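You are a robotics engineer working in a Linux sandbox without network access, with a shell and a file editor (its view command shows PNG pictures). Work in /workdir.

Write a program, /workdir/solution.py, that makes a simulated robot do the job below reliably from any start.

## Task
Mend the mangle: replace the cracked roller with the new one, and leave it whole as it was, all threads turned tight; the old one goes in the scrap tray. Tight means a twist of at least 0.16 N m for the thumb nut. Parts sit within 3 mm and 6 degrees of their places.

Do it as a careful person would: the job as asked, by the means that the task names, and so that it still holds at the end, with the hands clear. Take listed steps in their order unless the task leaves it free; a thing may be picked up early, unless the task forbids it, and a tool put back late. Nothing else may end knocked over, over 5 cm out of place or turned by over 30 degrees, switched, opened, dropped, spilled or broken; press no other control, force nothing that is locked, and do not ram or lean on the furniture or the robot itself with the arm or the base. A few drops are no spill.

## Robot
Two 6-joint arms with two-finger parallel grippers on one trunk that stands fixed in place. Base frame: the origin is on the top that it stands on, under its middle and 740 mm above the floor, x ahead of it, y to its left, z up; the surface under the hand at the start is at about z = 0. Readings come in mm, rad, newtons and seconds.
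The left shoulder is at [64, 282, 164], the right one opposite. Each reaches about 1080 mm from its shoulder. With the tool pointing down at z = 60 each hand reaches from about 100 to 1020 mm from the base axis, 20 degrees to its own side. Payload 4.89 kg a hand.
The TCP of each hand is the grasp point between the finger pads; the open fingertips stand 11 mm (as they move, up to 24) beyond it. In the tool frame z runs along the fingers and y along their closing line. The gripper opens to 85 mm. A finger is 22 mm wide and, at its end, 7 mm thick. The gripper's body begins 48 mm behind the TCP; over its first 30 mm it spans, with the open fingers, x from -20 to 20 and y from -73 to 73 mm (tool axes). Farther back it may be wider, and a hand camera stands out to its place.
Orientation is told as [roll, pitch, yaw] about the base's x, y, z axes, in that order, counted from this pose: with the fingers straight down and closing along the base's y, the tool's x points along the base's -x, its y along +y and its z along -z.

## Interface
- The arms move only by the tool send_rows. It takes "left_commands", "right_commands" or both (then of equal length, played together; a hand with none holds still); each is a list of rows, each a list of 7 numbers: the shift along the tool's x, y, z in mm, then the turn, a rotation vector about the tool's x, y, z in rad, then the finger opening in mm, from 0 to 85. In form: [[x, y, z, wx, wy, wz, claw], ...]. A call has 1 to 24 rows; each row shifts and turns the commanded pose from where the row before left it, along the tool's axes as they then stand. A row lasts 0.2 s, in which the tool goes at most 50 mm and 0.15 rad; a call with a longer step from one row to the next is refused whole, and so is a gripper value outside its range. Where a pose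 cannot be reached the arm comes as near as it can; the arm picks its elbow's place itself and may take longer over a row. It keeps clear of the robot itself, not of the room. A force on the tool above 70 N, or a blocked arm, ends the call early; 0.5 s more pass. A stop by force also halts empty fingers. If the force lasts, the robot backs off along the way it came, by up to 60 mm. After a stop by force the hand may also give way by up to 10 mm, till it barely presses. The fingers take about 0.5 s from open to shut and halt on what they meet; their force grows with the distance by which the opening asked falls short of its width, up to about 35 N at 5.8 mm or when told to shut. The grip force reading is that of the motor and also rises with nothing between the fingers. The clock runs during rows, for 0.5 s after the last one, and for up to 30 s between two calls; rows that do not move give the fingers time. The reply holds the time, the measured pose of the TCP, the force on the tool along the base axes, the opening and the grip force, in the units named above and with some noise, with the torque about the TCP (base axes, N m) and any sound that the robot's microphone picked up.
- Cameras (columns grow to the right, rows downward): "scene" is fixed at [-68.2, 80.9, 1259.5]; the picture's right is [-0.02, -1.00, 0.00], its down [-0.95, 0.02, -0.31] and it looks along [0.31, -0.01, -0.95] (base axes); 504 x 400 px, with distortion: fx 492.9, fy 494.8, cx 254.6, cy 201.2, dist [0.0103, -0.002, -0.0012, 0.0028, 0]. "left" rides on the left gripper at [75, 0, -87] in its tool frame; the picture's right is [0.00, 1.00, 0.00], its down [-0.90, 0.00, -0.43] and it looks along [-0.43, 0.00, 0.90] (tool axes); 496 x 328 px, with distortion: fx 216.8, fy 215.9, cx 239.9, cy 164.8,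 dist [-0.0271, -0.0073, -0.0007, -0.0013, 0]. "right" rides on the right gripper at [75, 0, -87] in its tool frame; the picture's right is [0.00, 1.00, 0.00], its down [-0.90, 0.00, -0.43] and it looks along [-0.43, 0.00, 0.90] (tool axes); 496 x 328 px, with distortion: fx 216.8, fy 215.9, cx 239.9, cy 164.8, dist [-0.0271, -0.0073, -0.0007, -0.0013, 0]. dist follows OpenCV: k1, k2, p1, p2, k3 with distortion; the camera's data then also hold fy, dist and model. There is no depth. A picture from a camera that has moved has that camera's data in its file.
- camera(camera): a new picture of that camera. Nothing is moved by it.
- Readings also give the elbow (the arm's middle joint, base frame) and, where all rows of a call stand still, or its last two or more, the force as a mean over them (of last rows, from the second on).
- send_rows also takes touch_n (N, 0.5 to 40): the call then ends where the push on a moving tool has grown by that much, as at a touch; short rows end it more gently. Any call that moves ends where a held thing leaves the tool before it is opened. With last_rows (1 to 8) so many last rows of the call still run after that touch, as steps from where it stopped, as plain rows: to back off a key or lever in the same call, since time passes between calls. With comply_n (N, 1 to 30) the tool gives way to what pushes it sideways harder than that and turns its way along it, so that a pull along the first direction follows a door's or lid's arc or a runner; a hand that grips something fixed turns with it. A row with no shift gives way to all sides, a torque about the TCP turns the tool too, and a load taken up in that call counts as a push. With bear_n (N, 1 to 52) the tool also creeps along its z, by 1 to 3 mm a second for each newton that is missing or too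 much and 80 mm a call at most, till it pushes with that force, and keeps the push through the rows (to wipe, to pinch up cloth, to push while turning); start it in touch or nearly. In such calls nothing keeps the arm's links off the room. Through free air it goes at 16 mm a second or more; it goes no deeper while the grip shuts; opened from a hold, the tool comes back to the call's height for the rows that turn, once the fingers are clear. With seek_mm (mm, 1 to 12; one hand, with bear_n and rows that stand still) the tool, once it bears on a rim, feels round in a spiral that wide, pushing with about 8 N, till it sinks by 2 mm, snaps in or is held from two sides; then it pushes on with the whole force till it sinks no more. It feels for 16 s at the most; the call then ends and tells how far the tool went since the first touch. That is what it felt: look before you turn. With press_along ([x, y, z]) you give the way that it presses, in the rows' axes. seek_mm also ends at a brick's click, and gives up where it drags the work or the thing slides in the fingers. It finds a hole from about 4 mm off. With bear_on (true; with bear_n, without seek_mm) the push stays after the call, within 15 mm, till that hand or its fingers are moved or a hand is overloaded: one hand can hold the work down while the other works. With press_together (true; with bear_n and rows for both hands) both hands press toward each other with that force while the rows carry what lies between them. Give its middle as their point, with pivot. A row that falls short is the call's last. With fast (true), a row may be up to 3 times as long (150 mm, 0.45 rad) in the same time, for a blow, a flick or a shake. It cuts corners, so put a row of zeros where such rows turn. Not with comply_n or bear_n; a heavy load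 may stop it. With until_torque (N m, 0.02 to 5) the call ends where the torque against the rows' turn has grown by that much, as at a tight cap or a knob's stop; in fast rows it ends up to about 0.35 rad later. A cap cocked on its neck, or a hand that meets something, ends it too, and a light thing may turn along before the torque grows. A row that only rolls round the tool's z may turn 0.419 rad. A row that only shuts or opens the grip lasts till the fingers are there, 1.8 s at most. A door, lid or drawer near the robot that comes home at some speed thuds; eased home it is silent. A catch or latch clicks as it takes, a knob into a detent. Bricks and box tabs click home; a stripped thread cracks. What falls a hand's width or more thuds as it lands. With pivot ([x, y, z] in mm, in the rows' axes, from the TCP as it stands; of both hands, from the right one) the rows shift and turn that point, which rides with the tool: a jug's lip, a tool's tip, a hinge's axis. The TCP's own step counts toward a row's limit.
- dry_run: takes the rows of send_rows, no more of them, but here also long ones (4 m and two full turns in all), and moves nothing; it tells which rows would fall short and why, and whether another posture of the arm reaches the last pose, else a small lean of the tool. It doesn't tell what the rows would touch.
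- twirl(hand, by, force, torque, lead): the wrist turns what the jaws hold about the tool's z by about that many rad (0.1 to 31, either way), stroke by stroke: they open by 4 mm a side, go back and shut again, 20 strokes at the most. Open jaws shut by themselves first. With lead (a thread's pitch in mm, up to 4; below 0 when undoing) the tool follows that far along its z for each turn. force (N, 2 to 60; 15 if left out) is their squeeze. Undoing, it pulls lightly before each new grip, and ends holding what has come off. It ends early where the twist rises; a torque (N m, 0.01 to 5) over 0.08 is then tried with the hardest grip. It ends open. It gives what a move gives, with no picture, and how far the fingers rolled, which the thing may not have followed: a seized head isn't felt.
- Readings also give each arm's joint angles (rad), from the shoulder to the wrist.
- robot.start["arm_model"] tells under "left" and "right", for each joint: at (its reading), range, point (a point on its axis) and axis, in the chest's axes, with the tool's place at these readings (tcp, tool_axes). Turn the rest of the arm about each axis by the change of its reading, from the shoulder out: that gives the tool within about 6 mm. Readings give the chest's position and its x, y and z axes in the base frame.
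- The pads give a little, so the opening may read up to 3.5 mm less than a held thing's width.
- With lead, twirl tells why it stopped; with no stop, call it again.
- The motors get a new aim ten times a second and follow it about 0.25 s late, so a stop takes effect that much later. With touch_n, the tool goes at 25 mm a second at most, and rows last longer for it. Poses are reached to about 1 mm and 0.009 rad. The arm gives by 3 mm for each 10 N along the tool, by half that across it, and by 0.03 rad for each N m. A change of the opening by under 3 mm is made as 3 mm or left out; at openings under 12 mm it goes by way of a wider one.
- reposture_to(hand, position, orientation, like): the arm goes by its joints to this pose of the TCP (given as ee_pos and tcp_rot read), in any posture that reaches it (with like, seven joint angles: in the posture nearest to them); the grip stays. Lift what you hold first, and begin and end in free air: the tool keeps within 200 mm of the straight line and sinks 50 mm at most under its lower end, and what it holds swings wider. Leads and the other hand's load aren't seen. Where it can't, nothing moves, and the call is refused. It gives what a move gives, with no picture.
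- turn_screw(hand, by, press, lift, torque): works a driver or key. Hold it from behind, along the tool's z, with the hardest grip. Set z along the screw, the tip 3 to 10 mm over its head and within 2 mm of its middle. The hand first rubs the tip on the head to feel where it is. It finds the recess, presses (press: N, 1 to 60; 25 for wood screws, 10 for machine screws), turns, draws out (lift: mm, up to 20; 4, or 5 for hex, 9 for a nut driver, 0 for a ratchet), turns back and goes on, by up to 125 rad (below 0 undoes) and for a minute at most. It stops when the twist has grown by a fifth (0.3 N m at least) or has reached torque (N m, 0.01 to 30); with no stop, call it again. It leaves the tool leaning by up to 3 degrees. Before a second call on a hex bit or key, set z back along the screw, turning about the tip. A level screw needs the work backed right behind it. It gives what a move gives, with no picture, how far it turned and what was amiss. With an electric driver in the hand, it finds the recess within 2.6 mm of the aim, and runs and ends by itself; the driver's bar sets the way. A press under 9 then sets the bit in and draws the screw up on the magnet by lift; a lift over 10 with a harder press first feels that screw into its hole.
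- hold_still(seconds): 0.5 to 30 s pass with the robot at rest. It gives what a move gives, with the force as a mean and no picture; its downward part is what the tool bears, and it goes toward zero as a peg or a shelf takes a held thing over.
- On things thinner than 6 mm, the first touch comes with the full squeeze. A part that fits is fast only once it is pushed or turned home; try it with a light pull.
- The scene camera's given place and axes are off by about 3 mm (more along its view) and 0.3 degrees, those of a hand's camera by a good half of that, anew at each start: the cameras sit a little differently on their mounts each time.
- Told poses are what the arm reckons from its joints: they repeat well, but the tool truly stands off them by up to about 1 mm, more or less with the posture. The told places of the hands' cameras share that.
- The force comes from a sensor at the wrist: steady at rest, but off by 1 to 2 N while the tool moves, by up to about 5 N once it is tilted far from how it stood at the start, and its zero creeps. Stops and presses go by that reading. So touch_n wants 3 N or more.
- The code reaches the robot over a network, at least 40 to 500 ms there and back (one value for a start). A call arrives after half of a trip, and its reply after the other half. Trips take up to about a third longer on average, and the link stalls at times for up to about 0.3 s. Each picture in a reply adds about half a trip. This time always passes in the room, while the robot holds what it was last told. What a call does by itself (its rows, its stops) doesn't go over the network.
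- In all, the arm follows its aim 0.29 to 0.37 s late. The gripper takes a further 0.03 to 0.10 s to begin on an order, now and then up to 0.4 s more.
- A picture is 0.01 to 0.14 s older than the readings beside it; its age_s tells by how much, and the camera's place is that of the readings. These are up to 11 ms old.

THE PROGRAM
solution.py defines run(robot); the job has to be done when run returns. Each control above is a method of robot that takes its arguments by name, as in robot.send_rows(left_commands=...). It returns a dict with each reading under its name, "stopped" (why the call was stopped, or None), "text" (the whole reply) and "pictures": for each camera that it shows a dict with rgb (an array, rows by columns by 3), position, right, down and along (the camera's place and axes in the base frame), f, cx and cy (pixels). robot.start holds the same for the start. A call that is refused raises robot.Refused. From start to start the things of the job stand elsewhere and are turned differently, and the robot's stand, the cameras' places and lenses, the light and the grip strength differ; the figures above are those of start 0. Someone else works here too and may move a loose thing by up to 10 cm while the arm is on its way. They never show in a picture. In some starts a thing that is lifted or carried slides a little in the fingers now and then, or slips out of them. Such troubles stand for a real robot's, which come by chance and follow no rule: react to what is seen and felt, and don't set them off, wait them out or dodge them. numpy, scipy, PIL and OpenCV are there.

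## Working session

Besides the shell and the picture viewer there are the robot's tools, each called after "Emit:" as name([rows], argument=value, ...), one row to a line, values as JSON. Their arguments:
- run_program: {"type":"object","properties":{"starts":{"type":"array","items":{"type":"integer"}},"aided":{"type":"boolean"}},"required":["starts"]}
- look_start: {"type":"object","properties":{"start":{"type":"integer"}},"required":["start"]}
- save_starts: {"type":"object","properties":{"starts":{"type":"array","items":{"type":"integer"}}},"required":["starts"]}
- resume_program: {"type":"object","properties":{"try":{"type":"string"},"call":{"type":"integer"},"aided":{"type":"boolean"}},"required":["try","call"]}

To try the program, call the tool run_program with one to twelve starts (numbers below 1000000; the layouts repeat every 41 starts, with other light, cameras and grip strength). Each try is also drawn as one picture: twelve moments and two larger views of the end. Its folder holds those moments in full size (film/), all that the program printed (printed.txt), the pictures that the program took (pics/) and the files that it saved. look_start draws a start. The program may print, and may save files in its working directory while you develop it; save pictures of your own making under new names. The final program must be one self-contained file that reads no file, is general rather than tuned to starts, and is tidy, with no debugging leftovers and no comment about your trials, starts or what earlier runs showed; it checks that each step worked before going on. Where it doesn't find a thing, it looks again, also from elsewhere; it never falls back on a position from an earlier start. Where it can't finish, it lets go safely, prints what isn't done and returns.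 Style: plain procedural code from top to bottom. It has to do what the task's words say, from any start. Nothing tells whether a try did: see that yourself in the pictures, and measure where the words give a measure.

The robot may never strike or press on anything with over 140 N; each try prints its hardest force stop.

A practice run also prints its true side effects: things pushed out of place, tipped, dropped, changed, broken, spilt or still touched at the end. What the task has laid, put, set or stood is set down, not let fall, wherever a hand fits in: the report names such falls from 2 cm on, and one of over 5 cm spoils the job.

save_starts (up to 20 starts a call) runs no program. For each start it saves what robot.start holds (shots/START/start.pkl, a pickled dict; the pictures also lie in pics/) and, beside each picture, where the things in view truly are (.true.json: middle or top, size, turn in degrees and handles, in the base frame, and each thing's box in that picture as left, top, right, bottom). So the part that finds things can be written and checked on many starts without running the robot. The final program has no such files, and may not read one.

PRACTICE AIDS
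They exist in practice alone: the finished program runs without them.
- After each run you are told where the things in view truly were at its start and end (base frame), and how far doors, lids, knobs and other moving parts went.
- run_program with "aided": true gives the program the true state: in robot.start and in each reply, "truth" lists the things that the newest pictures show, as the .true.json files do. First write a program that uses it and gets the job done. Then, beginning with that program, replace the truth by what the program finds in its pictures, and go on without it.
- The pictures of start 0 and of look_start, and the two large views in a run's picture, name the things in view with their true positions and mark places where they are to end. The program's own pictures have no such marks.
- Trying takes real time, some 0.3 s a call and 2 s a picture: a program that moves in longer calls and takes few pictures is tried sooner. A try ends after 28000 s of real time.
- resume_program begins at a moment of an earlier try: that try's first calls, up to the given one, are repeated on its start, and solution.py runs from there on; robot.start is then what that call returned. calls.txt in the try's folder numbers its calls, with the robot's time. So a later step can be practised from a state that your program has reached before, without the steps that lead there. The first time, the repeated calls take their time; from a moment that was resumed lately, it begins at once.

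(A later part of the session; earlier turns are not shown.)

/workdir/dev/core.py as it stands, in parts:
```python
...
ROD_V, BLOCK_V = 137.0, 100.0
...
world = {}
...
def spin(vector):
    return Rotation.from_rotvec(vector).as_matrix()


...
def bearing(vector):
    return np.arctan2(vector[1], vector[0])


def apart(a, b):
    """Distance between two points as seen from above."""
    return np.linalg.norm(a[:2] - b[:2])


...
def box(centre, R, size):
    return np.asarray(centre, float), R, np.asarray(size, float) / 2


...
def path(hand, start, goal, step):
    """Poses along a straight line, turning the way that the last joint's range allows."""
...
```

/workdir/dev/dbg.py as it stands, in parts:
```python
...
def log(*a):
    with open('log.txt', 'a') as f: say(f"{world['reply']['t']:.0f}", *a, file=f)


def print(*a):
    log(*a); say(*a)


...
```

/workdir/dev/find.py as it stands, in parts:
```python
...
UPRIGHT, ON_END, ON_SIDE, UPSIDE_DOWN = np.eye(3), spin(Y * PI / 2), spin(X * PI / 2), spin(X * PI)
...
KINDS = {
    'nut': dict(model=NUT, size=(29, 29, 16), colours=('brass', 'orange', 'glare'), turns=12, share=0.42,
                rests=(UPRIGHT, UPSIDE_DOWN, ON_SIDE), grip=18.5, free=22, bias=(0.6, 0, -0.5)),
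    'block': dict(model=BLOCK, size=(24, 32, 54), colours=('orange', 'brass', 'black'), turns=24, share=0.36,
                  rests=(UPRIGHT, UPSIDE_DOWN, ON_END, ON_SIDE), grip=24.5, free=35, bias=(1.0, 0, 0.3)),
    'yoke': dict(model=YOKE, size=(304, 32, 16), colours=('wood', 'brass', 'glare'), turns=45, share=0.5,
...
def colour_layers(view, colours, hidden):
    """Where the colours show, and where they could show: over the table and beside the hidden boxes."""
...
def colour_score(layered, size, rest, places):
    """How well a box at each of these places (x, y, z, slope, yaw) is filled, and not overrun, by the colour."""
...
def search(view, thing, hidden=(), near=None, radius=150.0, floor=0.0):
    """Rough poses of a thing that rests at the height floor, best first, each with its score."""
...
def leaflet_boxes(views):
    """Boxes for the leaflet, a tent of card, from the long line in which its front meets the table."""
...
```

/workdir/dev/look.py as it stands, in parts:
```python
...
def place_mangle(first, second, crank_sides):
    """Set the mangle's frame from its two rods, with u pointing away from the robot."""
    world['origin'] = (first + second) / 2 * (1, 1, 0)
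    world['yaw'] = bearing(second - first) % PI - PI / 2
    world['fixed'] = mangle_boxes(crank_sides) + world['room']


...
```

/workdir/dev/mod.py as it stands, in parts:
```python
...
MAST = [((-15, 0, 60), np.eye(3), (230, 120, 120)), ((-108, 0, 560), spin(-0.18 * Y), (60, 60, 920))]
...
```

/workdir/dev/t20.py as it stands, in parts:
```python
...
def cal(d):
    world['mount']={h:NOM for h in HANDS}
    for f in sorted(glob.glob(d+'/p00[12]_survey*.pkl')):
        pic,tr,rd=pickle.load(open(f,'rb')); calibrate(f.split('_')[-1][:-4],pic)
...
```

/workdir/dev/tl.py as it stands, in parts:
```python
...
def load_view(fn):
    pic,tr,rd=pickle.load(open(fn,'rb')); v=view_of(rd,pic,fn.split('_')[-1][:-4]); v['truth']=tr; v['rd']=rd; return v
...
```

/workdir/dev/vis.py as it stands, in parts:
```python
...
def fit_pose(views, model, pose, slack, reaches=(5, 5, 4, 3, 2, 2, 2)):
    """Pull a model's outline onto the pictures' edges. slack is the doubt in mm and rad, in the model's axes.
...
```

Emit:
run_program(starts=[0,2,3,6,8,10,12,13,15,18,21,25], aided=true)

```text
start 0: the program ran to its end; ended at 538 s after 277 calls; force stops 0; side effects: wr worn was dropped, not set down; picture: runs/020_start0/film.png
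truly, at the start (base frame, mm): new roller middle [227.0, 237.0, 21.0], turned 23.0 degrees; bearing block middle [298.0, 150.0, 166.0], turned -90.0 degrees; bearing block middle [298.0, -50.0, 166.0], turned -90.0 degrees; yoke bar middle [297.0, 50.0, 201.0], turned -90.0 degrees; thumb nut middle [298.0, 187.0, 217.0], turned -90.0 degrees; thumb nut middle [298.0, -87.0, 217.0], turned -90.0 degrees; cracked roller middle [299.0, 50.0, 130.0], turned -90.0 degrees; scrap top [318.0, -295.0, 4.0], turned -90.0 degrees; mangle leaflet middle [524.0, 450.0, 133.0], turned -86.0 degrees; cranked lower roller middle [298.0, 31.0, 84.0], turned to 0.0 degrees (shut 0.0, open 360.0)
truly, at the end (base frame, mm): new roller middle [221.0, 259.0, 21.0], turned 21.0 degrees; bearing block middle [560.0, 58.0, 27.0], turned 180.0 degrees; bearing block middle [501.0, -91.0, 27.0], turned 0.0 degrees; yoke bar middle [440.0, 30.0, 8.0], turned -109.0 degrees; thumb nut middle [440.0, 148.0, 8.0], turned -113.0 degrees; thumb nut middle [411.0, -151.0, 8.0], turned -136.0 degrees; cracked roller middle [136.0, 181.0, 21.0], turned -11.0 degrees; scrap top [318.0, -295.0, 4.0], turned -90.0 degrees; scrap tray middle [318.0, -295.0, 15.0], turned -90.0 degrees; cranked lower roller middle [297.0, 31.0, 84.0], turned to -13.0 degrees (shut 0.0, open 360.0)
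truly, parts that move: cranked lower roller turns from 0 (shut) to 360 (open) degrees: 0 at the start, -13 to 0 on the way, -13 at the end
DROPPED the yoke
DROPPED the cracked roller
Stopped: the cracked roller lies where it cannot be taken. Not done: the cracked roller (tray), the new roller (seat), the right block (seat), the left block (seat), the yoke (seat), the right nut (seat), the right nut (tightened), the left nut (seat), the left nut (tightened)

start 2: the program ran to its end; ended at 1007 s after 500 calls; force stops 0; side effects: wr scrap was pushed out of place; picture: runs/020_start2/film.png
truly, at the start (base frame, mm): new roller middle [443.0, 188.0, 21.0], turned 173.0 degrees; bearing block middle [348.0, 100.0, 166.0], turned -90.0 degrees; bearing block middle [348.0, -100.0, 166.0], turned -90.0 degrees; yoke bar middle [347.0, 0.0, 201.0], turned -90.0 degrees; thumb nut middle [348.0, 137.0, 217.0], turned -90.0 degrees; thumb nut middle [348.0, -137.0, 217.0], turned -90.0 degrees; cracked roller middle [349.0, 0.0, 130.0], turned -90.0 degrees; scrap top [368.0, -345.0, 4.0], turned -90.0 degrees; cranked lower roller middle [348.0, -19.0, 84.0], turned to 0.0 degrees (shut 0.0, open 360.0)
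truly, at the end (base frame, mm): new roller middle [452.0, 277.0, 21.0], turned -9.0 degrees; bearing block middle [501.0, -114.0, 27.0], turned -180.0 degrees; bearing block middle [616.0, -438.0, 13.0], turned 73.0 degrees; yoke bar middle [626.0, -112.0, 8.0], turned 93.0 degrees; thumb nut middle [499.0, 6.0, 8.0], turned 123.0 degrees; thumb nut middle [230.0, -204.0, 8.0], turned 69.0 degrees; cracked roller middle [358.0, -406.0, 25.0], turned -177.0 degrees; scrap top [358.0, -405.0, 4.0], turned -89.0 degrees; mangle leaflet middle [677.0, 340.0, 133.0], turned -90.0 degrees; roller cradle middle [358.0, 338.0, 13.0], turned 3.0 degrees; cranked lower roller middle [348.0, -19.0, 84.0], turned to 0.2 degrees (shut 0.0, open 360.0)
truly, parts that move: cranked lower roller turns from 0 (shut) to 360 (open) degrees: 0 at the start, 0 to 0.2 on the way, 0.2 at the end
DROPPED the yoke
DROPPED the right block
DROPPED the cracked roller
DROPPED the new roller
Stopped: the new roller lies where it cannot be taken. Not done: the new roller (seat), the right block (seat), the left block (seat), the yoke (seat), the right nut (seat), the right nut (tightened), the left nut (seat), the left nut (tightened)

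start 3: the program ran to its end; ended at 706 s after 356 calls; force stops 0; side effects: none; picture: runs/020_start3/film.png
truly, at the start (base frame, mm): new roller middle [238.0, 227.0, 21.0], turned 17.0 degrees; bearing block middle [298.0, 100.0, 166.0], turned -90.0 degrees; bearing block middle [298.0, -100.0, 166.0], turned -90.0 degrees; yoke bar middle [297.0, 0.0, 201.0], turned -90.0 degrees; thumb nut middle [298.0, 137.0, 217.0], turned -90.0 degrees; thumb nut middle [298.0, -137.0, 217.0], turned -90.0 degrees; cracked roller middle [299.0, 0.0, 130.0], turned -90.0 degrees; scrap top [318.0, -345.0, 4.0], turned -90.0 degrees; mangle leaflet middle [529.0, 370.0, 133.0], turned -86.0 degrees; cranked lower roller middle [298.0, -19.0, 84.0], turned to 0.0 degrees (shut 0.0, open 360.0)
truly, at the end (base frame, mm): new roller middle [175.0, -20.0, 27.0], turned -35.0 degrees; bearing block middle [471.0, -26.0, 27.0], turned -180.0 degrees; bearing block middle [469.0, -116.0, 27.0], turned 0.0 degrees; yoke bar middle [375.0, -63.0, 8.0], turned -91.0 degrees; thumb nut middle [442.0, 65.0, 8.0], turned -68.0 degrees; cracked roller middle [319.0, -345.0, 25.0], turned 0.0 degrees; scrap top [318.0, -345.0, 4.0], turned -90.0 degrees; cranked lower roller middle [298.0, -19.0, 84.0], turned to 2.8 degrees (shut 0.0, open 360.0)
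truly, parts that move: cranked lower roller turns from 0 (shut) to 360 (open) degrees: 0 at the start, -14.6 to 2.8 on the way, 2.8 at the end
DROPPED the yoke
DROPPED the cracked roller
DROPPED the new roller
Stopped: the new roller lies where it cannot be taken. Not done: the new roller (seat), the right block (seat), the left block (seat), the yoke (seat), the right nut (seat), the right nut (tightened), the left nut (seat), the left nut (tightened)

start 6: the program ran to its end; ended at 1166 s after 567 calls; force stops 0; side effects: none; picture: runs/020_start6/film.png
truly, at the start (base frame, mm): new roller middle [313.0, 307.0, 21.0], turned 32.0 degrees; bearing block middle [348.0, 150.0, 166.0], turned -90.0 degrees; bearing block middle [348.0, -50.0, 166.0], turned -90.0 degrees; yoke bar middle [347.0, 50.0, 201.0], turned -90.0 degrees; thumb nut middle [348.0, 187.0, 217.0], turned -90.0 degrees; thumb nut middle [348.0, -87.0, 217.0], turned -90.0 degrees; cracked roller middle [349.0, 50.0, 130.0], turned -90.0 degrees; scrap top [368.0, -295.0, 4.0], turned -90.0 degrees; mangle leaflet middle [633.0, 376.0, 133.0], turned -78.0 degrees; cranked lower roller middle [348.0, 31.0, 84.0], turned to 0.0 degrees (shut 0.0, open 360.0)
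truly, at the end (base frame, mm): new roller middle [67.0, -38.0, 21.0], turned -94.0 degrees; bearing block middle [469.0, 239.0, 27.0], turned -180.0 degrees; bearing block middle [617.0, -73.0, 27.0], turned -61.0 degrees; yoke bar middle [494.0, -35.0, 8.0], turned -90.0 degrees; thumb nut middle [498.0, 150.0, 8.0], turned -113.0 degrees; thumb nut middle [230.0, -150.0, 8.0], turned 38.0 degrees; cracked roller middle [369.0, -295.0, 25.0], turned 180.0 degrees; scrap top [370.0, -295.0, 4.0], turned -90.0 degrees
truly, parts that move: cranked lower roller turns from 0 (shut) to 360 (open) degrees: 0 at the start, -10.6 to 2.4 on the way, 2.4 at the end
DROPPED the yoke
DROPPED the cracked roller
DROPPED the new roller
Stopped: the right hand cannot get clear. Not done: the new roller (seat), the right block (seat), the left block (seat), the yoke (seat), the right nut (seat), the right nut (tightened), the left nut (seat), the left nut (tightened)

start 8: the program ran to its end; ended at 662 s after 334 calls; force stops 0; side effects: none; picture: runs/020_start8/film.png
truly, at the start (base frame, mm): new roller middle [371.0, 235.0, 21.0], turned -174.0 degrees; bearing block middle [298.0, 100.0, 166.0], turned -90.0 degrees; bearing block middle [298.0, -100.0, 166.0], turned -90.0 degrees; yoke bar middle [297.0, 0.0, 201.0], turned -90.0 degrees; thumb nut middle [298.0, 137.0, 217.0], turned -90.0 degrees; thumb nut middle [298.0, -137.0, 217.0], turned -90.0 degrees; cracked roller middle [299.0, 0.0, 130.0], turned -90.0 degrees; scrap top [318.0, -345.0, 4.0], turned -90.0 degrees; cranked lower roller middle [298.0, -19.0, 84.0], turned to 0.0 degrees (shut 0.0, open 360.0)
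truly, at the end (base frame, mm): 
truly, parts that move: cranked lower roller turns from 0 (shut) to 360 (open) degrees: 0 at the start, 0 to 0 on the way, 0 at the end
DROPPED the yoke
DROPPED the cracked roller
DROPPED the new roller
Stopped: the new roller lies where it cannot be taken. Not done: the new roller (seat), the right block (seat), the left block (seat), the yoke (seat), the right nut (seat), the right nut (tightened), the left nut (seat), the left nut (tightened)

start 10: the program ran to its end; ended at 555 s after 281 calls; force stops 0; side effects: wr worn was dropped, not set down; picture: runs/020_start10/film.png
truly, at the start (base frame, mm): new roller middle [355.0, 255.0, 36.0], turned 6.0 degrees; bearing block middle [298.0, 50.0, 166.0], turned -90.0 degrees; bearing block middle [298.0, -150.0, 166.0], turned -90.0 degrees; yoke bar middle [298.0, -50.0, 201.0], turned -90.0 degrees; thumb nut middle [298.0, 87.0, 217.0], turned -90.0 degrees; thumb nut middle [298.0, -187.0, 217.0], turned -90.0 degrees; cracked roller middle [298.0, -50.0, 130.0], turned -90.0 degrees; scrap top [318.0, -395.0, 4.0], turned -90.0 degrees; cranked lower roller middle [298.0, -69.0, 84.0], turned to 0.0 degrees (shut 0.0, open 360.0)
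truly, at the end (base frame, mm): new roller middle [355.0, 255.0, 36.0], turned 6.0 degrees; bearing block middle [440.0, -9.0, 27.0], turned 0.0 degrees; bearing block middle [439.0, -128.0, 27.0], turned 180.0 degrees; yoke bar middle [614.0, -106.0, 8.0], turned -100.0 degrees; thumb nut middle [441.0, 82.0, 8.0], turned -118.0 degrees; thumb nut middle [410.0, -248.0, 8.0], turned 159.0 degrees; cracked roller middle [30.0, -188.0, 21.0], turned 10.0 degrees; scrap top [318.0, -395.0, 4.0], turned -90.0 degrees; scrap tray middle [318.0, -395.0, 15.0], turned -90.0 degrees; cranked lower roller middle [298.0, -69.0, 84.0], turned to -0.5 degrees (shut 0.0, open 360.0)
truly, parts that move: cranked lower roller turns from 0 (shut) to 360 (open) degrees: 0 at the start, -0.5 to 0 on the way, -0.5 at the end
DROPPED the yoke
DROPPED the cracked roller
Stopped: the cracked roller lies where it cannot be taken. Not done: the cracked roller (tray), the new roller (seat), the right block (seat), the left block (seat), the yoke (seat), the right nut (seat), the right nut (tightened), the left nut (seat), the left nut (tightened)

start 12: the program ran to its end; ended at 979 s after 526 calls; force stops 0; side effects: none; picture: runs/020_start12/film.png
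truly, at the start (base frame, mm): new roller middle [370.0, 371.0, 21.0], turned 2.0 degrees; bearing block middle [348.0, 50.0, 166.0], turned -90.0 degrees; bearing block middle [348.0, -150.0, 166.0], turned -90.0 degrees; yoke bar middle [347.0, -50.0, 201.0], turned -90.0 degrees; thumb nut middle [348.0, 87.0, 217.0], turned -90.0 degrees; thumb nut middle [348.0, -187.0, 217.0], turned -90.0 degrees; cracked roller middle [349.0, -50.0, 130.0], turned -90.0 degrees; scrap top [368.0, -395.0, 4.0], turned -90.0 degrees; cranked lower roller middle [348.0, -69.0, 84.0], turned to 0.0 degrees (shut 0.0, open 360.0)
truly, at the end (base frame, mm): 
truly, parts that move: cranked lower roller turns from 0 (shut) to 360 (open) degrees: 0 at the start, -15.5 to 0 on the way, -15.5 at the end
DROPPED the left nut
DROPPED the yoke
DROPPED the cracked roller
DROPPED the new roller
Stopped: the yoke lies where it cannot be taken. Not done: the yoke (seat), the right nut (seat), the right nut (tightened), the left nut (seat), the left nut (tightened)

start 13: the program ran to its end; ended at 553 s after 292 calls; force stops 0; side effects: wr worn was dropped, not set down; picture: runs/020_start13/film.png
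truly, at the start (base frame, mm): new roller middle [283.0, 329.0, 36.0], turned -13.0 degrees; bearing block middle [348.0, 150.0, 166.0], turned -90.0 degrees; bearing block middle [348.0, -50.0, 166.0], turned -90.0 degrees; yoke bar middle [348.0, 50.0, 201.0], turned -90.0 degrees; thumb nut middle [348.0, 187.0, 217.0], turned -90.0 degrees; thumb nut middle [348.0, -87.0, 217.0], turned -90.0 degrees; cracked roller middle [348.0, 50.0, 130.0], turned -90.0 degrees; scrap top [368.0, -295.0, 4.0], turned -90.0 degrees; mangle leaflet middle [572.0, 439.0, 133.0], turned -106.0 degrees; cranked lower roller middle [348.0, 31.0, 84.0], turned to 0.0 degrees (shut 0.0, open 360.0)
truly, at the end (base frame, mm): new roller middle [283.0, 329.0, 36.0], turned -13.0 degrees; bearing block middle [470.0, 60.0, 27.0], turned 0.0 degrees; bearing block middle [432.0, -80.0, 27.0], turned 25.0 degrees; yoke bar middle [597.0, -22.0, 8.0], turned 94.0 degrees; thumb nut middle [501.0, 150.0, 8.0], turned 69.0 degrees; thumb nut middle [230.0, -150.0, 8.0], turned 86.0 degrees; cracked roller middle [447.0, -121.0, 21.0], turned -148.0 degrees; scrap top [367.0, -298.0, 4.0], turned -90.0 degrees; scrap tray middle [367.0, -298.0, 15.0], turned -90.0 degrees; cranked lower roller middle [348.0, 31.0, 84.0], turned to -1.4 degrees (shut 0.0, open 360.0)
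truly, parts that move: cranked lower roller turns from 0 (shut) to 360 (open) degrees: 0 at the start, -1.4 to 0 on the way, -1.4 at the end
DROPPED the yoke
DROPPED the yoke
DROPPED the cracked roller
Stopped: the cracked roller lies where it cannot be taken. Not done: the cracked roller (tray), the new roller (seat), the right block (seat), the left block (seat), the yoke (seat), the right nut (seat), the right nut (tightened), the left nut (seat), the left nut (tightened)

start 15: the program ran to its end; ended at 1138 s after 621 calls; force stops 0; side effects: wr roller is still touched; picture: runs/020_start15/film.png
truly, at the start (base frame, mm): new roller middle [204.0, 167.0, 21.0], turned -127.0 degrees; bearing block middle [298.0, 100.0, 166.0], turned -90.0 degrees; bearing block middle [298.0, -100.0, 166.0], turned -90.0 degrees; yoke bar middle [297.0, 0.0, 201.0], turned -90.0 degrees; thumb nut middle [298.0, 137.0, 217.0], turned -90.0 degrees; thumb nut middle [298.0, -137.0, 217.0], turned -90.0 degrees; cracked roller middle [299.0, 0.0, 130.0], turned -90.0 degrees; scrap top [318.0, -345.0, 4.0], turned -90.0 degrees; scrap tray middle [318.0, -345.0, 15.0], turned -90.0 degrees; cranked lower roller middle [298.0, -19.0, 84.0], turned to 0.0 degrees (shut 0.0, open 360.0)
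truly, at the end (base frame, mm): new roller middle [89.0, -23.0, 21.0], turned 117.0 degrees; bearing block middle [410.0, 188.0, 27.0], turned -179.0 degrees; bearing block middle [468.0, -57.0, 27.0], turned 67.0 degrees; yoke bar middle [560.0, -142.0, 8.0], turned 90.0 degrees; thumb nut middle [440.0, 98.0, 8.0], turned -112.0 degrees; thumb nut middle [410.0, -202.0, 8.0], turned -115.0 degrees; cracked roller middle [321.0, -349.0, 25.0], turned 0.0 degrees; scrap top [318.0, -345.0, 4.0], turned -90.0 degrees
truly, parts that move: cranked lower roller turns from 0 (shut) to 360 (open) degrees: 0 at the start, -16.9 to 0 on the way, -16.9 at the end
DROPPED the yoke
DROPPED the yoke
DROPPED the cracked roller
DROPPED the new roller
Stopped: the new roller is not to be found. Not done: the new roller (seat), the right block (seat), the left block (seat), the yoke (seat), the right nut (seat), the right nut (tightened), the left nut (seat), the left nut (tightened)

start 18: the program ran to its end; ended at 1421 s after 796 calls; force stops 0; side effects: wr scrap was pushed out of place; picture: runs/020_start18/film.png
truly, at the start (base frame, mm): new roller middle [293.0, 12.0, 21.0], turned 17.0 degrees; bearing block middle [348.0, -150.0, 166.0], turned -90.0 degrees; bearing block middle [349.0, -349.0, 166.0], turned -90.0 degrees; yoke bar middle [348.0, -251.0, 201.0], turned -90.0 degrees; thumb nut middle [348.0, -113.0, 217.0], turned -90.0 degrees; thumb nut middle [349.0, -387.0, 217.0], turned -90.0 degrees; cracked roller middle [348.0, -249.0, 130.0], turned -90.0 degrees; scrap top [369.0, -595.0, 4.0], turned -90.0 degrees
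truly, at the end (base frame, mm): new roller middle [349.0, -249.0, 130.0], turned -90.0 degrees; bearing block middle [348.0, -150.0, 166.0], turned -90.0 degrees; bearing block middle [348.0, -350.0, 166.0], turned -90.0 degrees; yoke bar middle [348.0, -250.0, 201.0], turned -90.0 degrees; thumb nut middle [348.0, -113.0, 217.0], turned 86.0 degrees; thumb nut middle [349.0, -387.0, 217.0], turned -116.0 degrees; cracked roller middle [318.0, -672.0, 25.0], turned -4.0 degrees; scrap top [316.0, -675.0, 4.0], turned -93.0 degrees
truly, parts that move: cranked lower roller turns from 0 (shut) to 360 (open) degrees: -12.3 at the start, -12.4 to -12.2 on the way, -12.3 at the end
DROPPED the yoke
DROPPED the cracked roller
DROPPED the new roller
DROPPED the yoke
the right nut is tight at 0.46 N m
the left nut is tight at 0.55 N m
The mangle is mended.

start 21: the program ran to its end; ended at 624 s after 308 calls; force stops 0; side effects: wr worn was dropped, not set down; picture: runs/020_start21/film.png
truly, at the start (base frame, mm): new roller middle [323.0, 283.0, 21.0], turned 9.0 degrees; bearing block middle [348.0, 150.0, 166.0], turned -90.0 degrees; bearing block middle [348.0, -50.0, 166.0], turned -90.0 degrees; yoke bar middle [347.0, 50.0, 201.0], turned -90.0 degrees; thumb nut middle [348.0, 187.0, 217.0], turned -90.0 degrees; thumb nut middle [348.0, -87.0, 217.0], turned -90.0 degrees; cracked roller middle [349.0, 50.0, 130.0], turned -90.0 degrees; scrap top [368.0, -295.0, 4.0], turned -90.0 degrees; cranked lower roller middle [348.0, 31.0, 84.0], turned to 0.0 degrees (shut 0.0, open 360.0); mangle leaflet middle [647.0, 410.0, 133.0], turned -96.0 degrees
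truly, at the end (base frame, mm): new roller middle [323.0, 283.0, 21.0], turned 9.0 degrees; bearing block middle [569.0, 74.0, 13.0], turned -2.0 degrees; bearing block middle [470.0, -152.0, 27.0], turned 0.0 degrees; yoke bar middle [587.0, -150.0, 8.0], turned 90.0 degrees; thumb nut middle [497.0, 116.0, 8.0], turned 88.0 degrees; thumb nut middle [230.0, -152.0, 8.0], turned 66.0 degrees; cracked roller middle [426.0, 70.0, 73.0], turned 139.0 degrees; scrap top [368.0, -295.0, 4.0], turned -90.0 degrees; scrap tray middle [368.0, -295.0, 15.0], turned -90.0 degrees; cranked lower roller middle [347.0, 31.0, 84.0], turned to -7.6 degrees (shut 0.0, open 360.0)
truly, parts that move: cranked lower roller turns from 0 (shut) to 360 (open) degrees: 0 at the start, -7.6 to 0.1 on the way, -7.6 at the end
DROPPED the yoke
DROPPED the cracked roller
Stopped: the cracked roller lies where it cannot be taken. Not done: the cracked roller (tray), the new roller (seat), the right block (seat), the left block (seat), the yoke (seat), the right nut (seat), the right nut (tightened), the left nut (seat), the left nut (tightened)

start 25: the program ran to its end; ended at 570 s after 286 calls; force stops 0; side effects: wr worn was dropped, not set down; picture: runs/020_start25/film.png
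truly, at the start (base frame, mm): new roller middle [331.0, 373.0, 36.0], turned 35.0 degrees; bearing block middle [298.0, 150.0, 166.0], turned -90.0 degrees; bearing block middle [298.0, -50.0, 166.0], turned -90.0 degrees; yoke bar middle [298.0, 50.0, 201.0], turned -90.0 degrees; thumb nut middle [298.0, 187.0, 217.0], turned -90.0 degrees; thumb nut middle [298.0, -87.0, 217.0], turned -90.0 degrees; cracked roller middle [298.0, 50.0, 130.0], turned -90.0 degrees; scrap top [318.0, -295.0, 4.0], turned -90.0 degrees; mangle leaflet middle [583.0, 479.0, 133.0], turned -84.0 degrees; cranked lower roller middle [298.0, 31.0, 84.0], turned to 0.0 degrees (shut 0.0, open 360.0)
truly, at the end (base frame, mm): new roller middle [331.0, 373.0, 36.0], turned 35.0 degrees; bearing block middle [501.0, 92.0, 27.0], turned 180.0 degrees; bearing block middle [529.0, -58.0, 27.0], turned 0.0 degrees; yoke bar middle [413.0, 28.0, 8.0], turned -82.0 degrees; thumb nut middle [418.0, 185.0, 14.0], turned -51.0 degrees; thumb nut middle [410.0, -148.0, 8.0], turned -98.0 degrees; cracked roller middle [106.0, -54.0, 21.0], turned 68.0 degrees; scrap top [318.0, -295.0, 4.0], turned -90.0 degrees; scrap tray middle [318.0, -295.0, 15.0], turned -90.0 degrees; cranked lower roller middle [297.0, 31.0, 84.0], turned to -14.4 degrees (shut 0.0, open 360.0)
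truly, parts that move: cranked lower roller turns from 0 (shut) to 360 (open) degrees: 0 at the start, -14.4 to 0.1 on the way, -14.4 at the end
DROPPED the yoke
DROPPED the cracked roller
Stopped: the cracked roller lies where it cannot be taken. Not done: the cracked roller (tray), the new roller (seat), the right block (seat), the left block (seat), the yoke (seat), the right nut (seat), the right nut (tightened), the left nut (seat), the left nut (tightened)
```

```bash
cd /workdir/runs; for d in 020*; do echo "-- $d"; grep -E "DROPPED|trace|NONE" $d/log.txt | sed -e "s/the //g; s/  */ /g; s/ F\[.*//; s/ z \[[^]]*\]//; s/'name': '[a-z ]*', //; s/\.0\([],]\)/\1/g; s/ tyaw.*tilt [0-9]*//; s/, 'foot_top.*}//" | awk '!/DROPPED/ || 1' | cut -c1-165 | awk '/DROPPED/{sub(/\] \[.*/,"]");printf "%s\n",$0;next}{sub(/\[[^]]*\] ->/,"->");print}' | head -14; done
```

```text
-- 020_start0
333 DROPPED yoke r [335.9, 31.2, 290.5]
381 trace p14 yoke -> [440. 29. 6.3] yaw 71.0 | err [ 0. -1. -1.7] table axis [0.33, 0.95, 0] 9.4s
472 DROPPED cracked roller r [301, -13.4, 288.9]
527 trace p23 cracked roller -> [141. 178.8 22.3] yaw -7.0 | err [ 5. -2.2 1.3] table axis [0.93, -0.11, -0.36] 10.7s
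537 plan cracked roller tray NONE 43.1s
537 plan cracked roller table NONE 41.4s
-- 020_start10
327 DROPPED yoke r [452.1, -102.5, 289]
386 trace p14 yoke -> [ 614.7 -104.8 5.6] yaw 80.4 | err [ 0.7 1.2 -2.4] table axis [0.17, 0.99, -0.01] 9.3s
490 DROPPED cracked roller r [304.3, -156.9, 289.4]
546 trace p23 cracked roller -> [ 51. -190.9 -20.7] yaw 21.6 | err [ 21. -2.9 -41.7] table axis [0.56, 0.22, 0.79] 9.4s
555 plan cracked roller tray NONE 0.5s
555 plan cracked roller table NONE 0.5s
-- 020_start12
290 DROPPED left nut r [230.1, 169.6, 283.7]
335 DROPPED yoke r [432.5, -70, 289.3]
363 trace p12 yoke -> [423.1 -80.8 6.7] yaw 89.7 | no truth table axis [0.01, 1, -0.01] 5.1s
460 DROPPED cracked roller r [350.4, -112.5, 289.5]
513 trace p21 cracked roller -> [184.2 37.3 18.9] yaw 88.5 | no truth table axis [0.03, 1, -0.07] 11.5s
603 DROPPED new roller r [427.1, 90.4, 264.6]
660 trace p35 new roller -> None {'centre': [466, -69, 33], 'size': [228, 42, 42], 'yaw': 35, 'tilt': 160 13.9s
692 trace p40 new roller -> [465.6 -69.9 36.1] yaw 36.2 | err [-0.4 -0.9 3.1] perch axis [0.78, 0.57, -0.24] 6.9s
692 plan new roller seat NONE 0.0s
864 plan yoke seat NONE 0.0s
885 plan yoke seat NONE 0.0s
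926 trace p58 yoke -> [417.8 -80.2 6.7] yaw 90.1 | err [-1.2 -0.2 -1.3] table axis [-0, 1, 0] 5.5s
926 plan yoke seat NONE 0.0s
978 trace p63 yoke -> [417.8 -79.6 6.5] yaw 90.1 | no truth table axis [-0, 1, 0] 4.8s
-- 020_start13
318 DROPPED yoke r [469, 9.9, 290.5]
347 trace p10 yoke -> [466.9 12.4 20.1] yaw 88.4 | err [-1.1 3.4 12.1] perch axis [0.03, 0.99, -0.15] 5.0s
379 DROPPED yoke r [590.2, -30.3, 39.7]
407 trace p15 yoke -> [576.7 -27.8 6.5] yaw -91.1 | err [-0.3 -0.8 -1.5] table axis [-0.02, -1, -0.01] 4.5s
490 DROPPED cracked roller r [356, -106.4, 289.8]
542 trace p24 cracked roller -> [ 446.4 -120.8 17.2] yaw 32.1 | err [-0.6 0.2 -3.8] table axis [0.85, 0.53, 0.04] 12.6s
553 plan cracked roller tray NONE 15.9s
553 plan cracked roller table NONE 17.1s
-- 020_start15
331 DROPPED yoke r [410.1, -60.9, 290.3]
359 trace p10 yoke -> [414. -63. 16.2] yaw 90.4 | err [-0. 0. -0.8] perch axis [-0.01, 1, -0.06] 5.2s
401 DROPPED yoke l [559.6, -141.1, 239.5]
443 trace p15 yoke -> [ 560.1 -143.1 7. ] yaw -89.6 | err [ 0.1 -1.1 -1. ] table axis [0.01, -1, -0.01] 4.7s
541 DROPPED cracked roller r [300.2, -31.6, 289.1]
570 trace p20 cracked roller -> [366.8 21.8 74.2] yaw 135.8 | err [ 0.8 -0.2 -1.8] perch axis [-0.56, 0.55, 0.62] 6.0s
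661 DROPPED new roller r [227.2, 111.3, 289.5]
720 trace p34 new roller -> [341.1 29.1 139. ] yaw 141.3 | err [252.1 52.1 118. ] perch axis [-0.57, 0.46, -0.68] 12.9s
720 plan new roller seat NONE 0.0s
-- 020_start18
323 DROPPED yoke r [486.8, -326.9, 288.7]
351 trace p11 yoke -> [ 425.9 -314.1 5.2] yaw 92.1 | err [-2.1 -1.1 -2.8] table axis [-0.04, 1, 0.01] 4.8s
443 DROPPED cracked roller r [356.2, -406.3, 314.8]
499 trace p20 cracked roller -> [ 370.9 -667.7 42. ] yaw -38.7 | err [-1.1 1.3 -4. ] perch axis [0.78, -0.62, -0.05] 10.5s
585 DROPPED new roller r [322.4, -140.7, 289.4]
645 trace p34 new roller -> [ 567.1 -121.3 176. ] yaw 61.0 | err [474.1 10.7 155. ] perch axis [0.18, 0.32, 0.93] 13.8s
645 plan new roller seat NONE 0.0s
811 plan yoke seat NONE 0.0s
832 plan yoke seat NONE 0.0s
873 trace p58 yoke -> [ 425. -314.7 5.4] yaw 89.9 | err [-1. -0.7 -2.6] table axis [0, 1, 0.01] 5.0s
873 plan yoke seat NONE 0.0s
916 trace p63 yoke -> [ 424.2 -311.2 11.4] yaw 89.4 | err [-1.8 2.8 3.4] perch axis [0.01, 1, -0.08] 5.2s
916 plan yoke seat NONE 0.0s
951 trace p68 yoke -> [ 425. -312.7 5.2] yaw 89.9 | err [-1. 1.3 -2.8] table axis [0, 1, -0.01] 5.4s
-- 020_start2
343 DROPPED yoke r [387.1, -16.1, 289.9]
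396 trace p14 yoke -> [512.9 -25.1 20.9] yaw 98.2 | err [ 0.9 -0.1 -1.1] perch axis [-0.14, 0.99, 0.09] 10.0s
458 DROPPED right block r [499.6, -114, 198.5]
557 DROPPED cracked roller r [356.8, -156, 289.5]
608 trace p29 cracked roller -> [ 536.6 -206.8 18.4] yaw 137.5 | err [ 0.6 1.2 -2.6] table axis [-0.74, 0.67, -0.07] 11.3s
710 DROPPED new roller l [410.1, 125.8, 289.6]
847 trace p47 new roller -> None {'centre': [452, 277, 21], 'size': [228, 42, 42], 'yaw': -9, 'tilt': 34 20.0s
1006 trace p60 new roller -> [473.6 279.4 -5.6] yaw -3.4 | err [ 21.6 2.4 -26.6] table axis [0.9, -0.05, -0.43] 22.3s
1006 plan new roller seat NONE 0.0s
1006 plan new roller table NONE 0.6s
-- 020_start21
334 DROPPED yoke r [510, -24.9, 290]
420 trace p18 yoke -> [526.3 -28. 21.3] yaw 88.8 | err [0.3 2. 5.3] perch axis [0.02, 1, 0] 13.6s
551 DROPPED cracked roller r [349.5, 18.3, 290.4]
610 trace p28 cracked roller -> [426.5 69.9 73.9] yaw 139.0 | err [ 0.5 -0.1 0.9] perch axis [-0.6, 0.53, 0.6] 12.4s
624 plan cracked roller tray NONE 268.8s
624 plan cracked roller table NONE 272.3s
-- 020_start25
346 DROPPED yoke r [414.8, 25.5, 289.3]
376 trace p10 yoke -> [412.2 27.5 6.3] yaw 97.6 | err [-0.8 -0.5 -1.7] table axis [-0.13, 0.99, 0] 5.2s
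473 DROPPED cracked roller r [303.7, -43.2, 289.1]
525 trace p19 cracked roller -> None {'centre': [106, -54, 21], 'size': [228, 42, 42], 'yaw': 68, 'tilt': 46 8.6s
554 trace p24 cracked roller -> [135.6 4.6 34.5] yaw 146.8 | err [29.6 58.6 13.5] perch axis [-0.32, 0.21, -0.92] 4.9s
570 plan cracked roller tray NONE 0.8s
570 plan cracked roller table NONE 0.8s
-- 020_start3
337 DROPPED yoke r [413.9, -59.2, 289.8]
366 trace p10 yoke -> [374.2 -62.4 6.8] yaw 89.2 | err [-0.8 0.6 -1.2] table axis [0.01, 1, -0.01] 5.0s
454 DROPPED cracked roller r [303.8, -94.2, 288.9]
516 trace p19 cracked roller -> [ 160. -148.8 13.9] yaw 36.4 | err [-0. -0.8 -7.1] table axis [0.79, 0.59, 0.16] 10.8s
667 DROPPED new roller l [284.2, 49.7, 288.7]
706 trace p32 new roller -> [342.1 67.2 42.8] yaw 7.4 | err [167.1 87.2 15.8] perch axis [0.63, 0.08, -0.77] 6.6s
706 plan new roller seat NONE 0.0s
706 plan new roller table NONE 2.7s
-- 020_start6
369 DROPPED yoke r [486.2, -30.2, 290.2]
407 trace p10 yoke -> [486.8 -34.6 9.1] yaw 89.8 | err [-1.2 0.4 1.1] table axis [0, 1, -0.01] 5.3s
514 DROPPED cracked roller r [350.2, 18.2, 289.9]
578 trace p19 cracked roller -> [535.2 152.9 26.7] yaw 158.0 | err [ 0.2 -0.1 -5.3] perch axis [-0.92, 0.37, 0.07] 11.8s
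701 DROPPED new roller l [342.2, 73.9, 291.3]
774 trace p33 new roller -> [401.5 -10.3 115.7] yaw 12.7 | err [334.5 27.7 94.7] perch axis [0.42, 0.09, 0.9] 13.3s
774 plan new roller seat NONE 0.0s
-- 020_start8
332 DROPPED yoke r [375.2, -38.2, 289.6]
360 trace p10 yoke -> [374.1 -39.4 10.4] yaw 89.4 | no truth table axis [0.01, 1, -0.01] 5.2s
450 DROPPED cracked roller r [303.3, -93.7, 289]
511 trace p19 cracked roller -> [102. -89.9 17.3] yaw 57.2 | no truth table axis [0.54, 0.84, -0.02] 11.6s
623 DROPPED new roller l [312, 47, 289.6]
662 trace p29 new roller -> [252.9 63.7 33.7] yaw -0.5 | no truth perch axis [0.63, -0.01, 0.78] 6.7s
662 plan new roller seat NONE 0.0s
662 plan new roller table NONE 1.0s
```

```bash
cd /workdir/dev; cat > t23.py <<'E'
exec(open('t20.py').read().split("if __name__")[0])
import json
TN={'yoke':'yoke bar','cracked roller':'cracked roller','new roller':'new roller'}
KN={'yoke':'yoke','cracked roller':'old roller','new roller':'new roller'}
def rebuild(d):
    cal(d); L=open(d+'/log.txt').read(); m=re.search(r'survey \[(.*?)\].*table (\[\[.*?\]\])',L)
    o=np.array(m[1].split(),float); world['table']=np.array(eval(m[2])); far,left=world['table'][1]
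    world['room']=[box(*s) for s in MAST]+[box((far+50,0,500),UPRIGHT,(100,3000,1000)),box((0,left+50,500),UPRIGHT,(3000,100,1000))]
    world['room']+=leaflet_boxes([load_view(f) for f in sorted(glob.glob(d+'/p00[123]_survey*'))])
    place_mangle(o-ROD_V*Y,o+ROD_V*Y,(-1,)); world['things']=[]
    world['shoulder']={'left':np.array([60,420,164.]),'right':np.array([60,-420,164.])}
    return L
def cases():
    for d in sorted(glob.glob('/workdir/runs/020*')):
        L=open(d+'/log.txt').read()
        for m in re.finditer(r'trace p(\d+) the (yoke|cracked roller|new roller)',L):
            k=int(m[1]); fs=[]
            while k>0 and glob.glob(f'{d}/p{k:03d}_*')[0].split('_')[-2] in('trace','<listcomp>') and len(fs)<12: fs.insert(0,glob.glob(f'{d}/p{k:03d}_*')[0]); k-=1
            for i in range(0,len(fs)-3,4): yield d,m[2],fs[i:i+4]
def true_fit(views,th,t):
    c=np.array(t['centre'],float); best=None
    for yaw in np.radians(t['yaw'])+np.array([0,-.15,.15]):
      for sl in ((0,) if c[2]<22 and th['kind']!='yoke' or c[2]<10 else (-.7,-.35,-0.1,0,0.1,.35,.7)):
        for rest in th['rests']:
            f=fit_pose(views,th['model'],(c,spin(Z*yaw)@spin(Y*sl)@rest),np.array([1,1,1,0,.1,.1]))
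            if best is None or f[1]>best[1]: best=f
    return best
if __name__=='__main__':
  last=None; out=[]
  for d,name,fs in cases():
    if d!=last: rebuild(d); last=d
    views=[load_view(f) for f in fs]; th=dict(KINDS[KN[name]],kind=KN[name],name=name)
    t=[x for v in views for x in v['truth'] if x['name']==TN[name]]
    near=np.mean([v['tool'][0] for v in views],axis=0)
    if not t: print(d[-7:],fs[0][-26:-18],name,'no truth'); continue
    (p,R),share=true_fit(views,th,t[-1])
    lay=[(v,colour_layers(v,th['colours'],())) for v in views]
    pl=np.array([[*p,-np.arcsin(R[2,0]),bearing(R[:,0])]])
    cs=[colour_score([l],th.get('coloured',th['size']),UPRIGHT,pl)[0] for l in lay]
    print(d[-7:],os.path.basename(fs[0])[:4],name[:5],p.round(),f'sl {R[2,0]:.2f} off {apart(p,near):.0f} share {share:.2f}',np.round([fit_pose([v],th['model'],(p,R),np.zeros(6),(2,))[1] for v in views],2),'col',np.round(cs,2))
E
ls ../runs/020_start0 | head -30 | tr '\n' ' '; python3 t23.py
```

```text
calls.txt film film.png log.txt p001_survey_left.pkl p002_survey_right.pkl p003_survey_right.pkl p004_findrod_right.pkl p005_findrod_right.pkl p006_findrod_right.pkl p007_trace_right.pkl p008_trace_right.pkl p009_trace_right.pkl p010_trace_right.pkl p011_trace_right.pkl p012_trace_right.pkl p013_trace_right.pkl p014_trace_right.pkl p015_findtray_right.pkl p016_trace_right.pkl p017_trace_right.pkl p018_trace_right.pkl p019_trace_right.pkl p020_trace_right.pkl p021_trace_right.pkl p022_trace_right.pkl p023_trace_right.pkl p024_findtray_right.pkl pics printed.txt _start0 p007 yoke [441.  29.   8.] sl 0.02 off 105 share 0.78 [0.8  0.79 0.76 0.76] col [0.97 0.98 0.98 0.98]
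_start0 p011 yoke [440.  30.   8.] sl 0.02 off 3 share 0.73 [0.81 0.66 0.81 0.64] col [0.98 0.99 0.98 0.96]
_start0 p016 crack [135. 181.  21.] sl 0.03 off 255 share 0.38 [0.35 0.5  0.36 0.46] col [0.86 0.03 0.86 0.05]
_start0 p020 crack [136. 181.  21.] sl 0.02 off 48 share 0.41 [0.35 0.45 0.38 0.44] col [0.97 0.97 0.96 0.96]
start10 p007 yoke [ 613. -106.    7.] sl -0.02 off 161 share 0.62 [0.62 0.71 0.33 0.72] col [0.99 0.99 0.75 0.99]
start10 p011 yoke [ 615. -106.    8.] sl -0.02 off 1 share 0.73 [0.85 0.64 0.81 0.62] col [0.95 0.97 0.95 0.98]
start10 p016 crack [  30. -188.   21.] sl -0.01 off 380 share 0.48 [0.48 0.49 0.46 0.47] col [0.21 0.21 0.21 0.22]
start10 p020 crack [  29. -188.   21.] sl 0.02 off 47 share 0.43 [0.49 0.38 0.49 0.32] col [0.65 0.65 0.65 0.67]
start12 art12/p0 yoke no truth
start12 art12/p0 cracked roller no truth
start12 art12/p0 cracked roller no truth
start12 p028 new r [465. -70.  32.] sl -0.15 off 165 share 0.62 [0.65 0.63 0.64 0.56] col [0.75 0.72 0.75 0.74]
start12 p032 new r [465. -70.  33.] sl -0.13 off 298 share 0.59 [0.48 0.6  0.6  0.59] col [-0.    0.73 -0.    0.72]
start12 p037 new r [466. -69.  33.] sl -0.19 off 4 share 0.62 [0.57 0.64 0.59 0.67] col [0.82 0.77 0.83 0.79]
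start12 p055 yoke [418. -80.   8.] sl -0.00 off 8 share 0.76 [0.75 0.8  0.78 0.72] col [0.97 0.99 0.98 0.98]
start12 art12/p0 yoke no truth
start13 p007 yoke [468.   9.   7.] sl 0.00 off 2 share 0.79 [0.75 0.79 0.82 0.78] col [0.97 0.98 0.98 0.98]
start13 p012 yoke [577. -27.   8.] sl -0.01 off 14 share 0.80 [0.86 0.69 0.84 0.81] col [0.98 0.97 0.98 0.98]
start13 p017 crack [ 447. -121.   21.] sl -0.04 off 155 share 0.57 [0.57 0.58 0.58 0.55] col [0.93 0.93 0.93 0.94]
start13 p021 crack [ 447. -121.   21.] sl -0.01 off 4 share 0.49 [0.51 0.6  0.48 0.36] col [0.99 0.9  0.84 0.96]
start15 p007 yoke [414. -63.  16.] sl 0.07 off 4 share 0.79 [0.78 0.8  0.8  0.79] col [0.97 0.95 0.96 0.99]
start15 p012 yoke [ 560. -142.    8.] sl -0.01 off 1 share 0.79 [0.79 0.8  0.78 0.8 ] col [0.99 0.99 0.98 0.99]
start15 p017 crack [366.  22.  76.] sl 0.63 off 85 share 0.54 [0.5  0.56 0.54 0.54] col [0.9  0.88 0.91 0.92]
start15 p027 new r [ 89. -23.  21.] sl 0.02 off 204 share 0.60 [0.67 0.58 0.   0.57] col [0.72 0.79 0.   0.78]
start15 p031 new r [ 89. -23.  21.] sl -0.01 off 376 share 0.56 [0.55 0.57 0.57 0.56] col [0.63 0.63 0.63 0.63]
start18 p008 yoke [ 427. -313.    7.] sl 0.01 off 62 share 0.67 [0.81 0.57 0.77 0.58] col [0.97 0.97 0.97 0.96]
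start18 p013 crack [ 372. -669.   46.] sl 0.00 off 124 share 0.56 [0.56 0.55 0.57 0.56] col [0.83 0.83 0.8  0.83]
start18 p017 crack [ 372. -669.   46.] sl 0.10 off 53 share 0.47 [0.44 0.52 0.42 0.49] col [1.   0.97 1.   1.  ]
start18 p027 new r [  93. -133.   21.] sl 0.03 off 184 share 0.61 [0.61 0.59 0.62 0.64] col [0.86 0.85 0.85 0.85]
start18 p031 new r [  93. -132.   20.] sl 0.03 off 422 share 0.54 [0.   0.58 0.5  0.55] col [0.   0.45 0.36 0.47]
start18 p055 yoke [ 425. -314.    7.] sl 0.01 off 6 share 0.71 [0.7  0.68 0.72 0.71] col [0.97 0.97 0.97 0.97]
start18 p060 yoke [ 425. -314.    7.] sl 0.01 off 1 share 0.73 [0.77 0.73 0.72 0.7 ] col [0.97 0.97 0.97 0.98]
start18 p065 yoke [ 425. -314.    7.] sl -0.02 off 3 share 0.73 [0.75 0.66 0.77 0.74] col [0.97 0.97 0.96 0.97]
start18 art18/p0 yoke no truth
_start2 p007 yoke [513. -24.  22.] sl -0.10 off 126 share 0.66 [0.66 0.66 0.66 0.67] col [0.85 0.85 0.84 0.85]
_start2 p011 yoke [513. -25.  22.] sl -0.10 off 41 share 0.71 [0.7  0.79 0.71 0.65] col [0.99 0.98 0.98 0.96]
_start2 p022 crack [ 537. -208.   21.] sl 0.03 off 200 share 0.38 [0.37 0.38 0.4  0.39] col [0.89 0.87 0.88 0.88]
_start2 p026 crack [ 536. -207.   21.] sl -0.02 off 32 share 0.49 [0.5  0.54 0.46 0.47] col [0.96 0.94 0.95 0.96]
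_start2 p036 new r [451. 278.  21.] sl -0.02 off 158 share 0.59 [0.63 0.57 0.61 0.56] col [0.71 0.69 0.7  0.71]
_start2 p040 new r [452. 277.  21.] sl 0.03 off 59 share 0.66 [0.64 0.71 0.62 0.69] col [0.79 0.81 0.78 0.82]
_start2 p044 new r [452. 277.  21.] sl 0.01 off 241 share 0.54 [0.45 0.59 0.51 0.59] col [0.7  0.81 0.73 0.8 ]
_start2 p049 new r [451. 277.  21.] sl -0.01 off 28 share 0.68 [0.64 0.69 0.68 0.7 ] col [0.76 0.76 0.77 0.76]
_start2 p053 new r [452. 277.  21.] sl -0.00 off 231 share 0.53 [0.58 0.47 0.55 0.51] col [0.84 0.75 0.84 0.76]
_start2 p057 new r [452. 278.  21.] sl -0.02 off 2 share 0.64 [0.68 0.61 0.65 0.61] col [0.77 0.84 0.77 0.84]
start21 p007 yoke [527. -30.  16.] sl 0.00 off 17 share 0.63 [0.62 0.65 0.63 0.64] col [0.51 0.53 0.5  0.52]
start21 p011 yoke [527. -30.  16.] sl -0.21 off 127 share 0.59 [0.59 0.61 0.62 0.56] col [0.44 0.48 0.41 0.46]
start21 p015 yoke [526. -30.  16.] sl 0.02 off 3 share 0.50 [0.54 0.54 0.61 0.34] col [0.45 0.52 0.46 0.48]
start21 p021 crack [426.  70.  73.] sl 0.60 off 93 share 0.50 [0.47 0.55 0.44 0.54] col [0.93 0.91 0.93 0.98]
start21 p025 crack [426.  70.  73.] sl 0.60 off 1 share 0.54 [0.49 0.6  0.49 0.59] col [0.97 1.   0.98 1.  ]
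start25 p007 yoke [412.  28.   7.] sl 0.01 off 3 share 0.71 [0.76 0.59 0.76 0.71] col [0.99 0.99 0.98 0.94]
start25 p012 crack [105. -55.  21.] sl -0.09 off 199 share 0.38 [0. 0. 0. 0.] col [0.02 0.02 0.   0.02]
start25 p016 crack [106. -54.  21.] sl -0.01 off 397 share 0.46 [0.   0.   0.46 0.  ] col [0.   0.   0.56 0.  ]
start25 p021 crack [106. -54.  21.] sl 0.05 off 72 share 0.54 [0.53 0.55 0.55 0.53] col [0.94 0.93 0.92 0.92]
_start3 p007 yoke [374. -63.   8.] sl -0.01 off 40 share 0.77 [0.71 0.89 0.61 0.85] col [0.98 0.97 0.96 0.98]
_start3 p012 crack [ 160. -148.   21.] sl 0.02 off 154 share 0.50 [0.52 0.49 0.51 0.49] col [0.79 0.89 0.8  0.89]
_start3 p016 crack [ 160. -149.   21.] sl -0.01 off 1 share 0.43 [0.43 0.47 0.43 0.38] col [1.   0.98 1.   0.97]
_start3 p029 new r [174. -20.  26.] sl 0.07 off 76 share 0.73 [0.72 0.74 0.75 0.72] col [0.85 0.85 0.84 0.86]
_start6 p007 yoke [488. -35.   8.] sl -0.00 off 5 share 0.72 [0.7  0.73 0.72 0.72] col [0.98 0.98 1.   0.98]
_start6 p012 crack [535. 153.  32.] sl 0.14 off 229 share 0.40 [0.39 0.45 0.37 0.4 ] col [0.9  0.94 0.91 0.9 ]
_start6 p016 crack [535. 153.  32.] sl 0.14 off 3 share 0.50 [0.47 0.52 0.49 0.53] col [0.96 0.98 0.96 0.99]
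_start6 p026 new r [ 68. -39.  21.] sl -0.05 off 187 share 0.51 [0.51 0.52 0.51 0.53] col [0.78 0.78 0.8  0.78]
_start6 p030 new r [ 66. -38.  22.] sl -0.01 off 444 share 0.60 [0.62 0.59 0.6  0.6 ] col [0.53 0.54 0.54 0.53]
_start8 tart8/p0 yoke no truth
_start8 tart8/p0 cracked roller no truth
_start8 tart8/p0 cracked roller no truth
_start8 tart8/p0 new roller no truth
```

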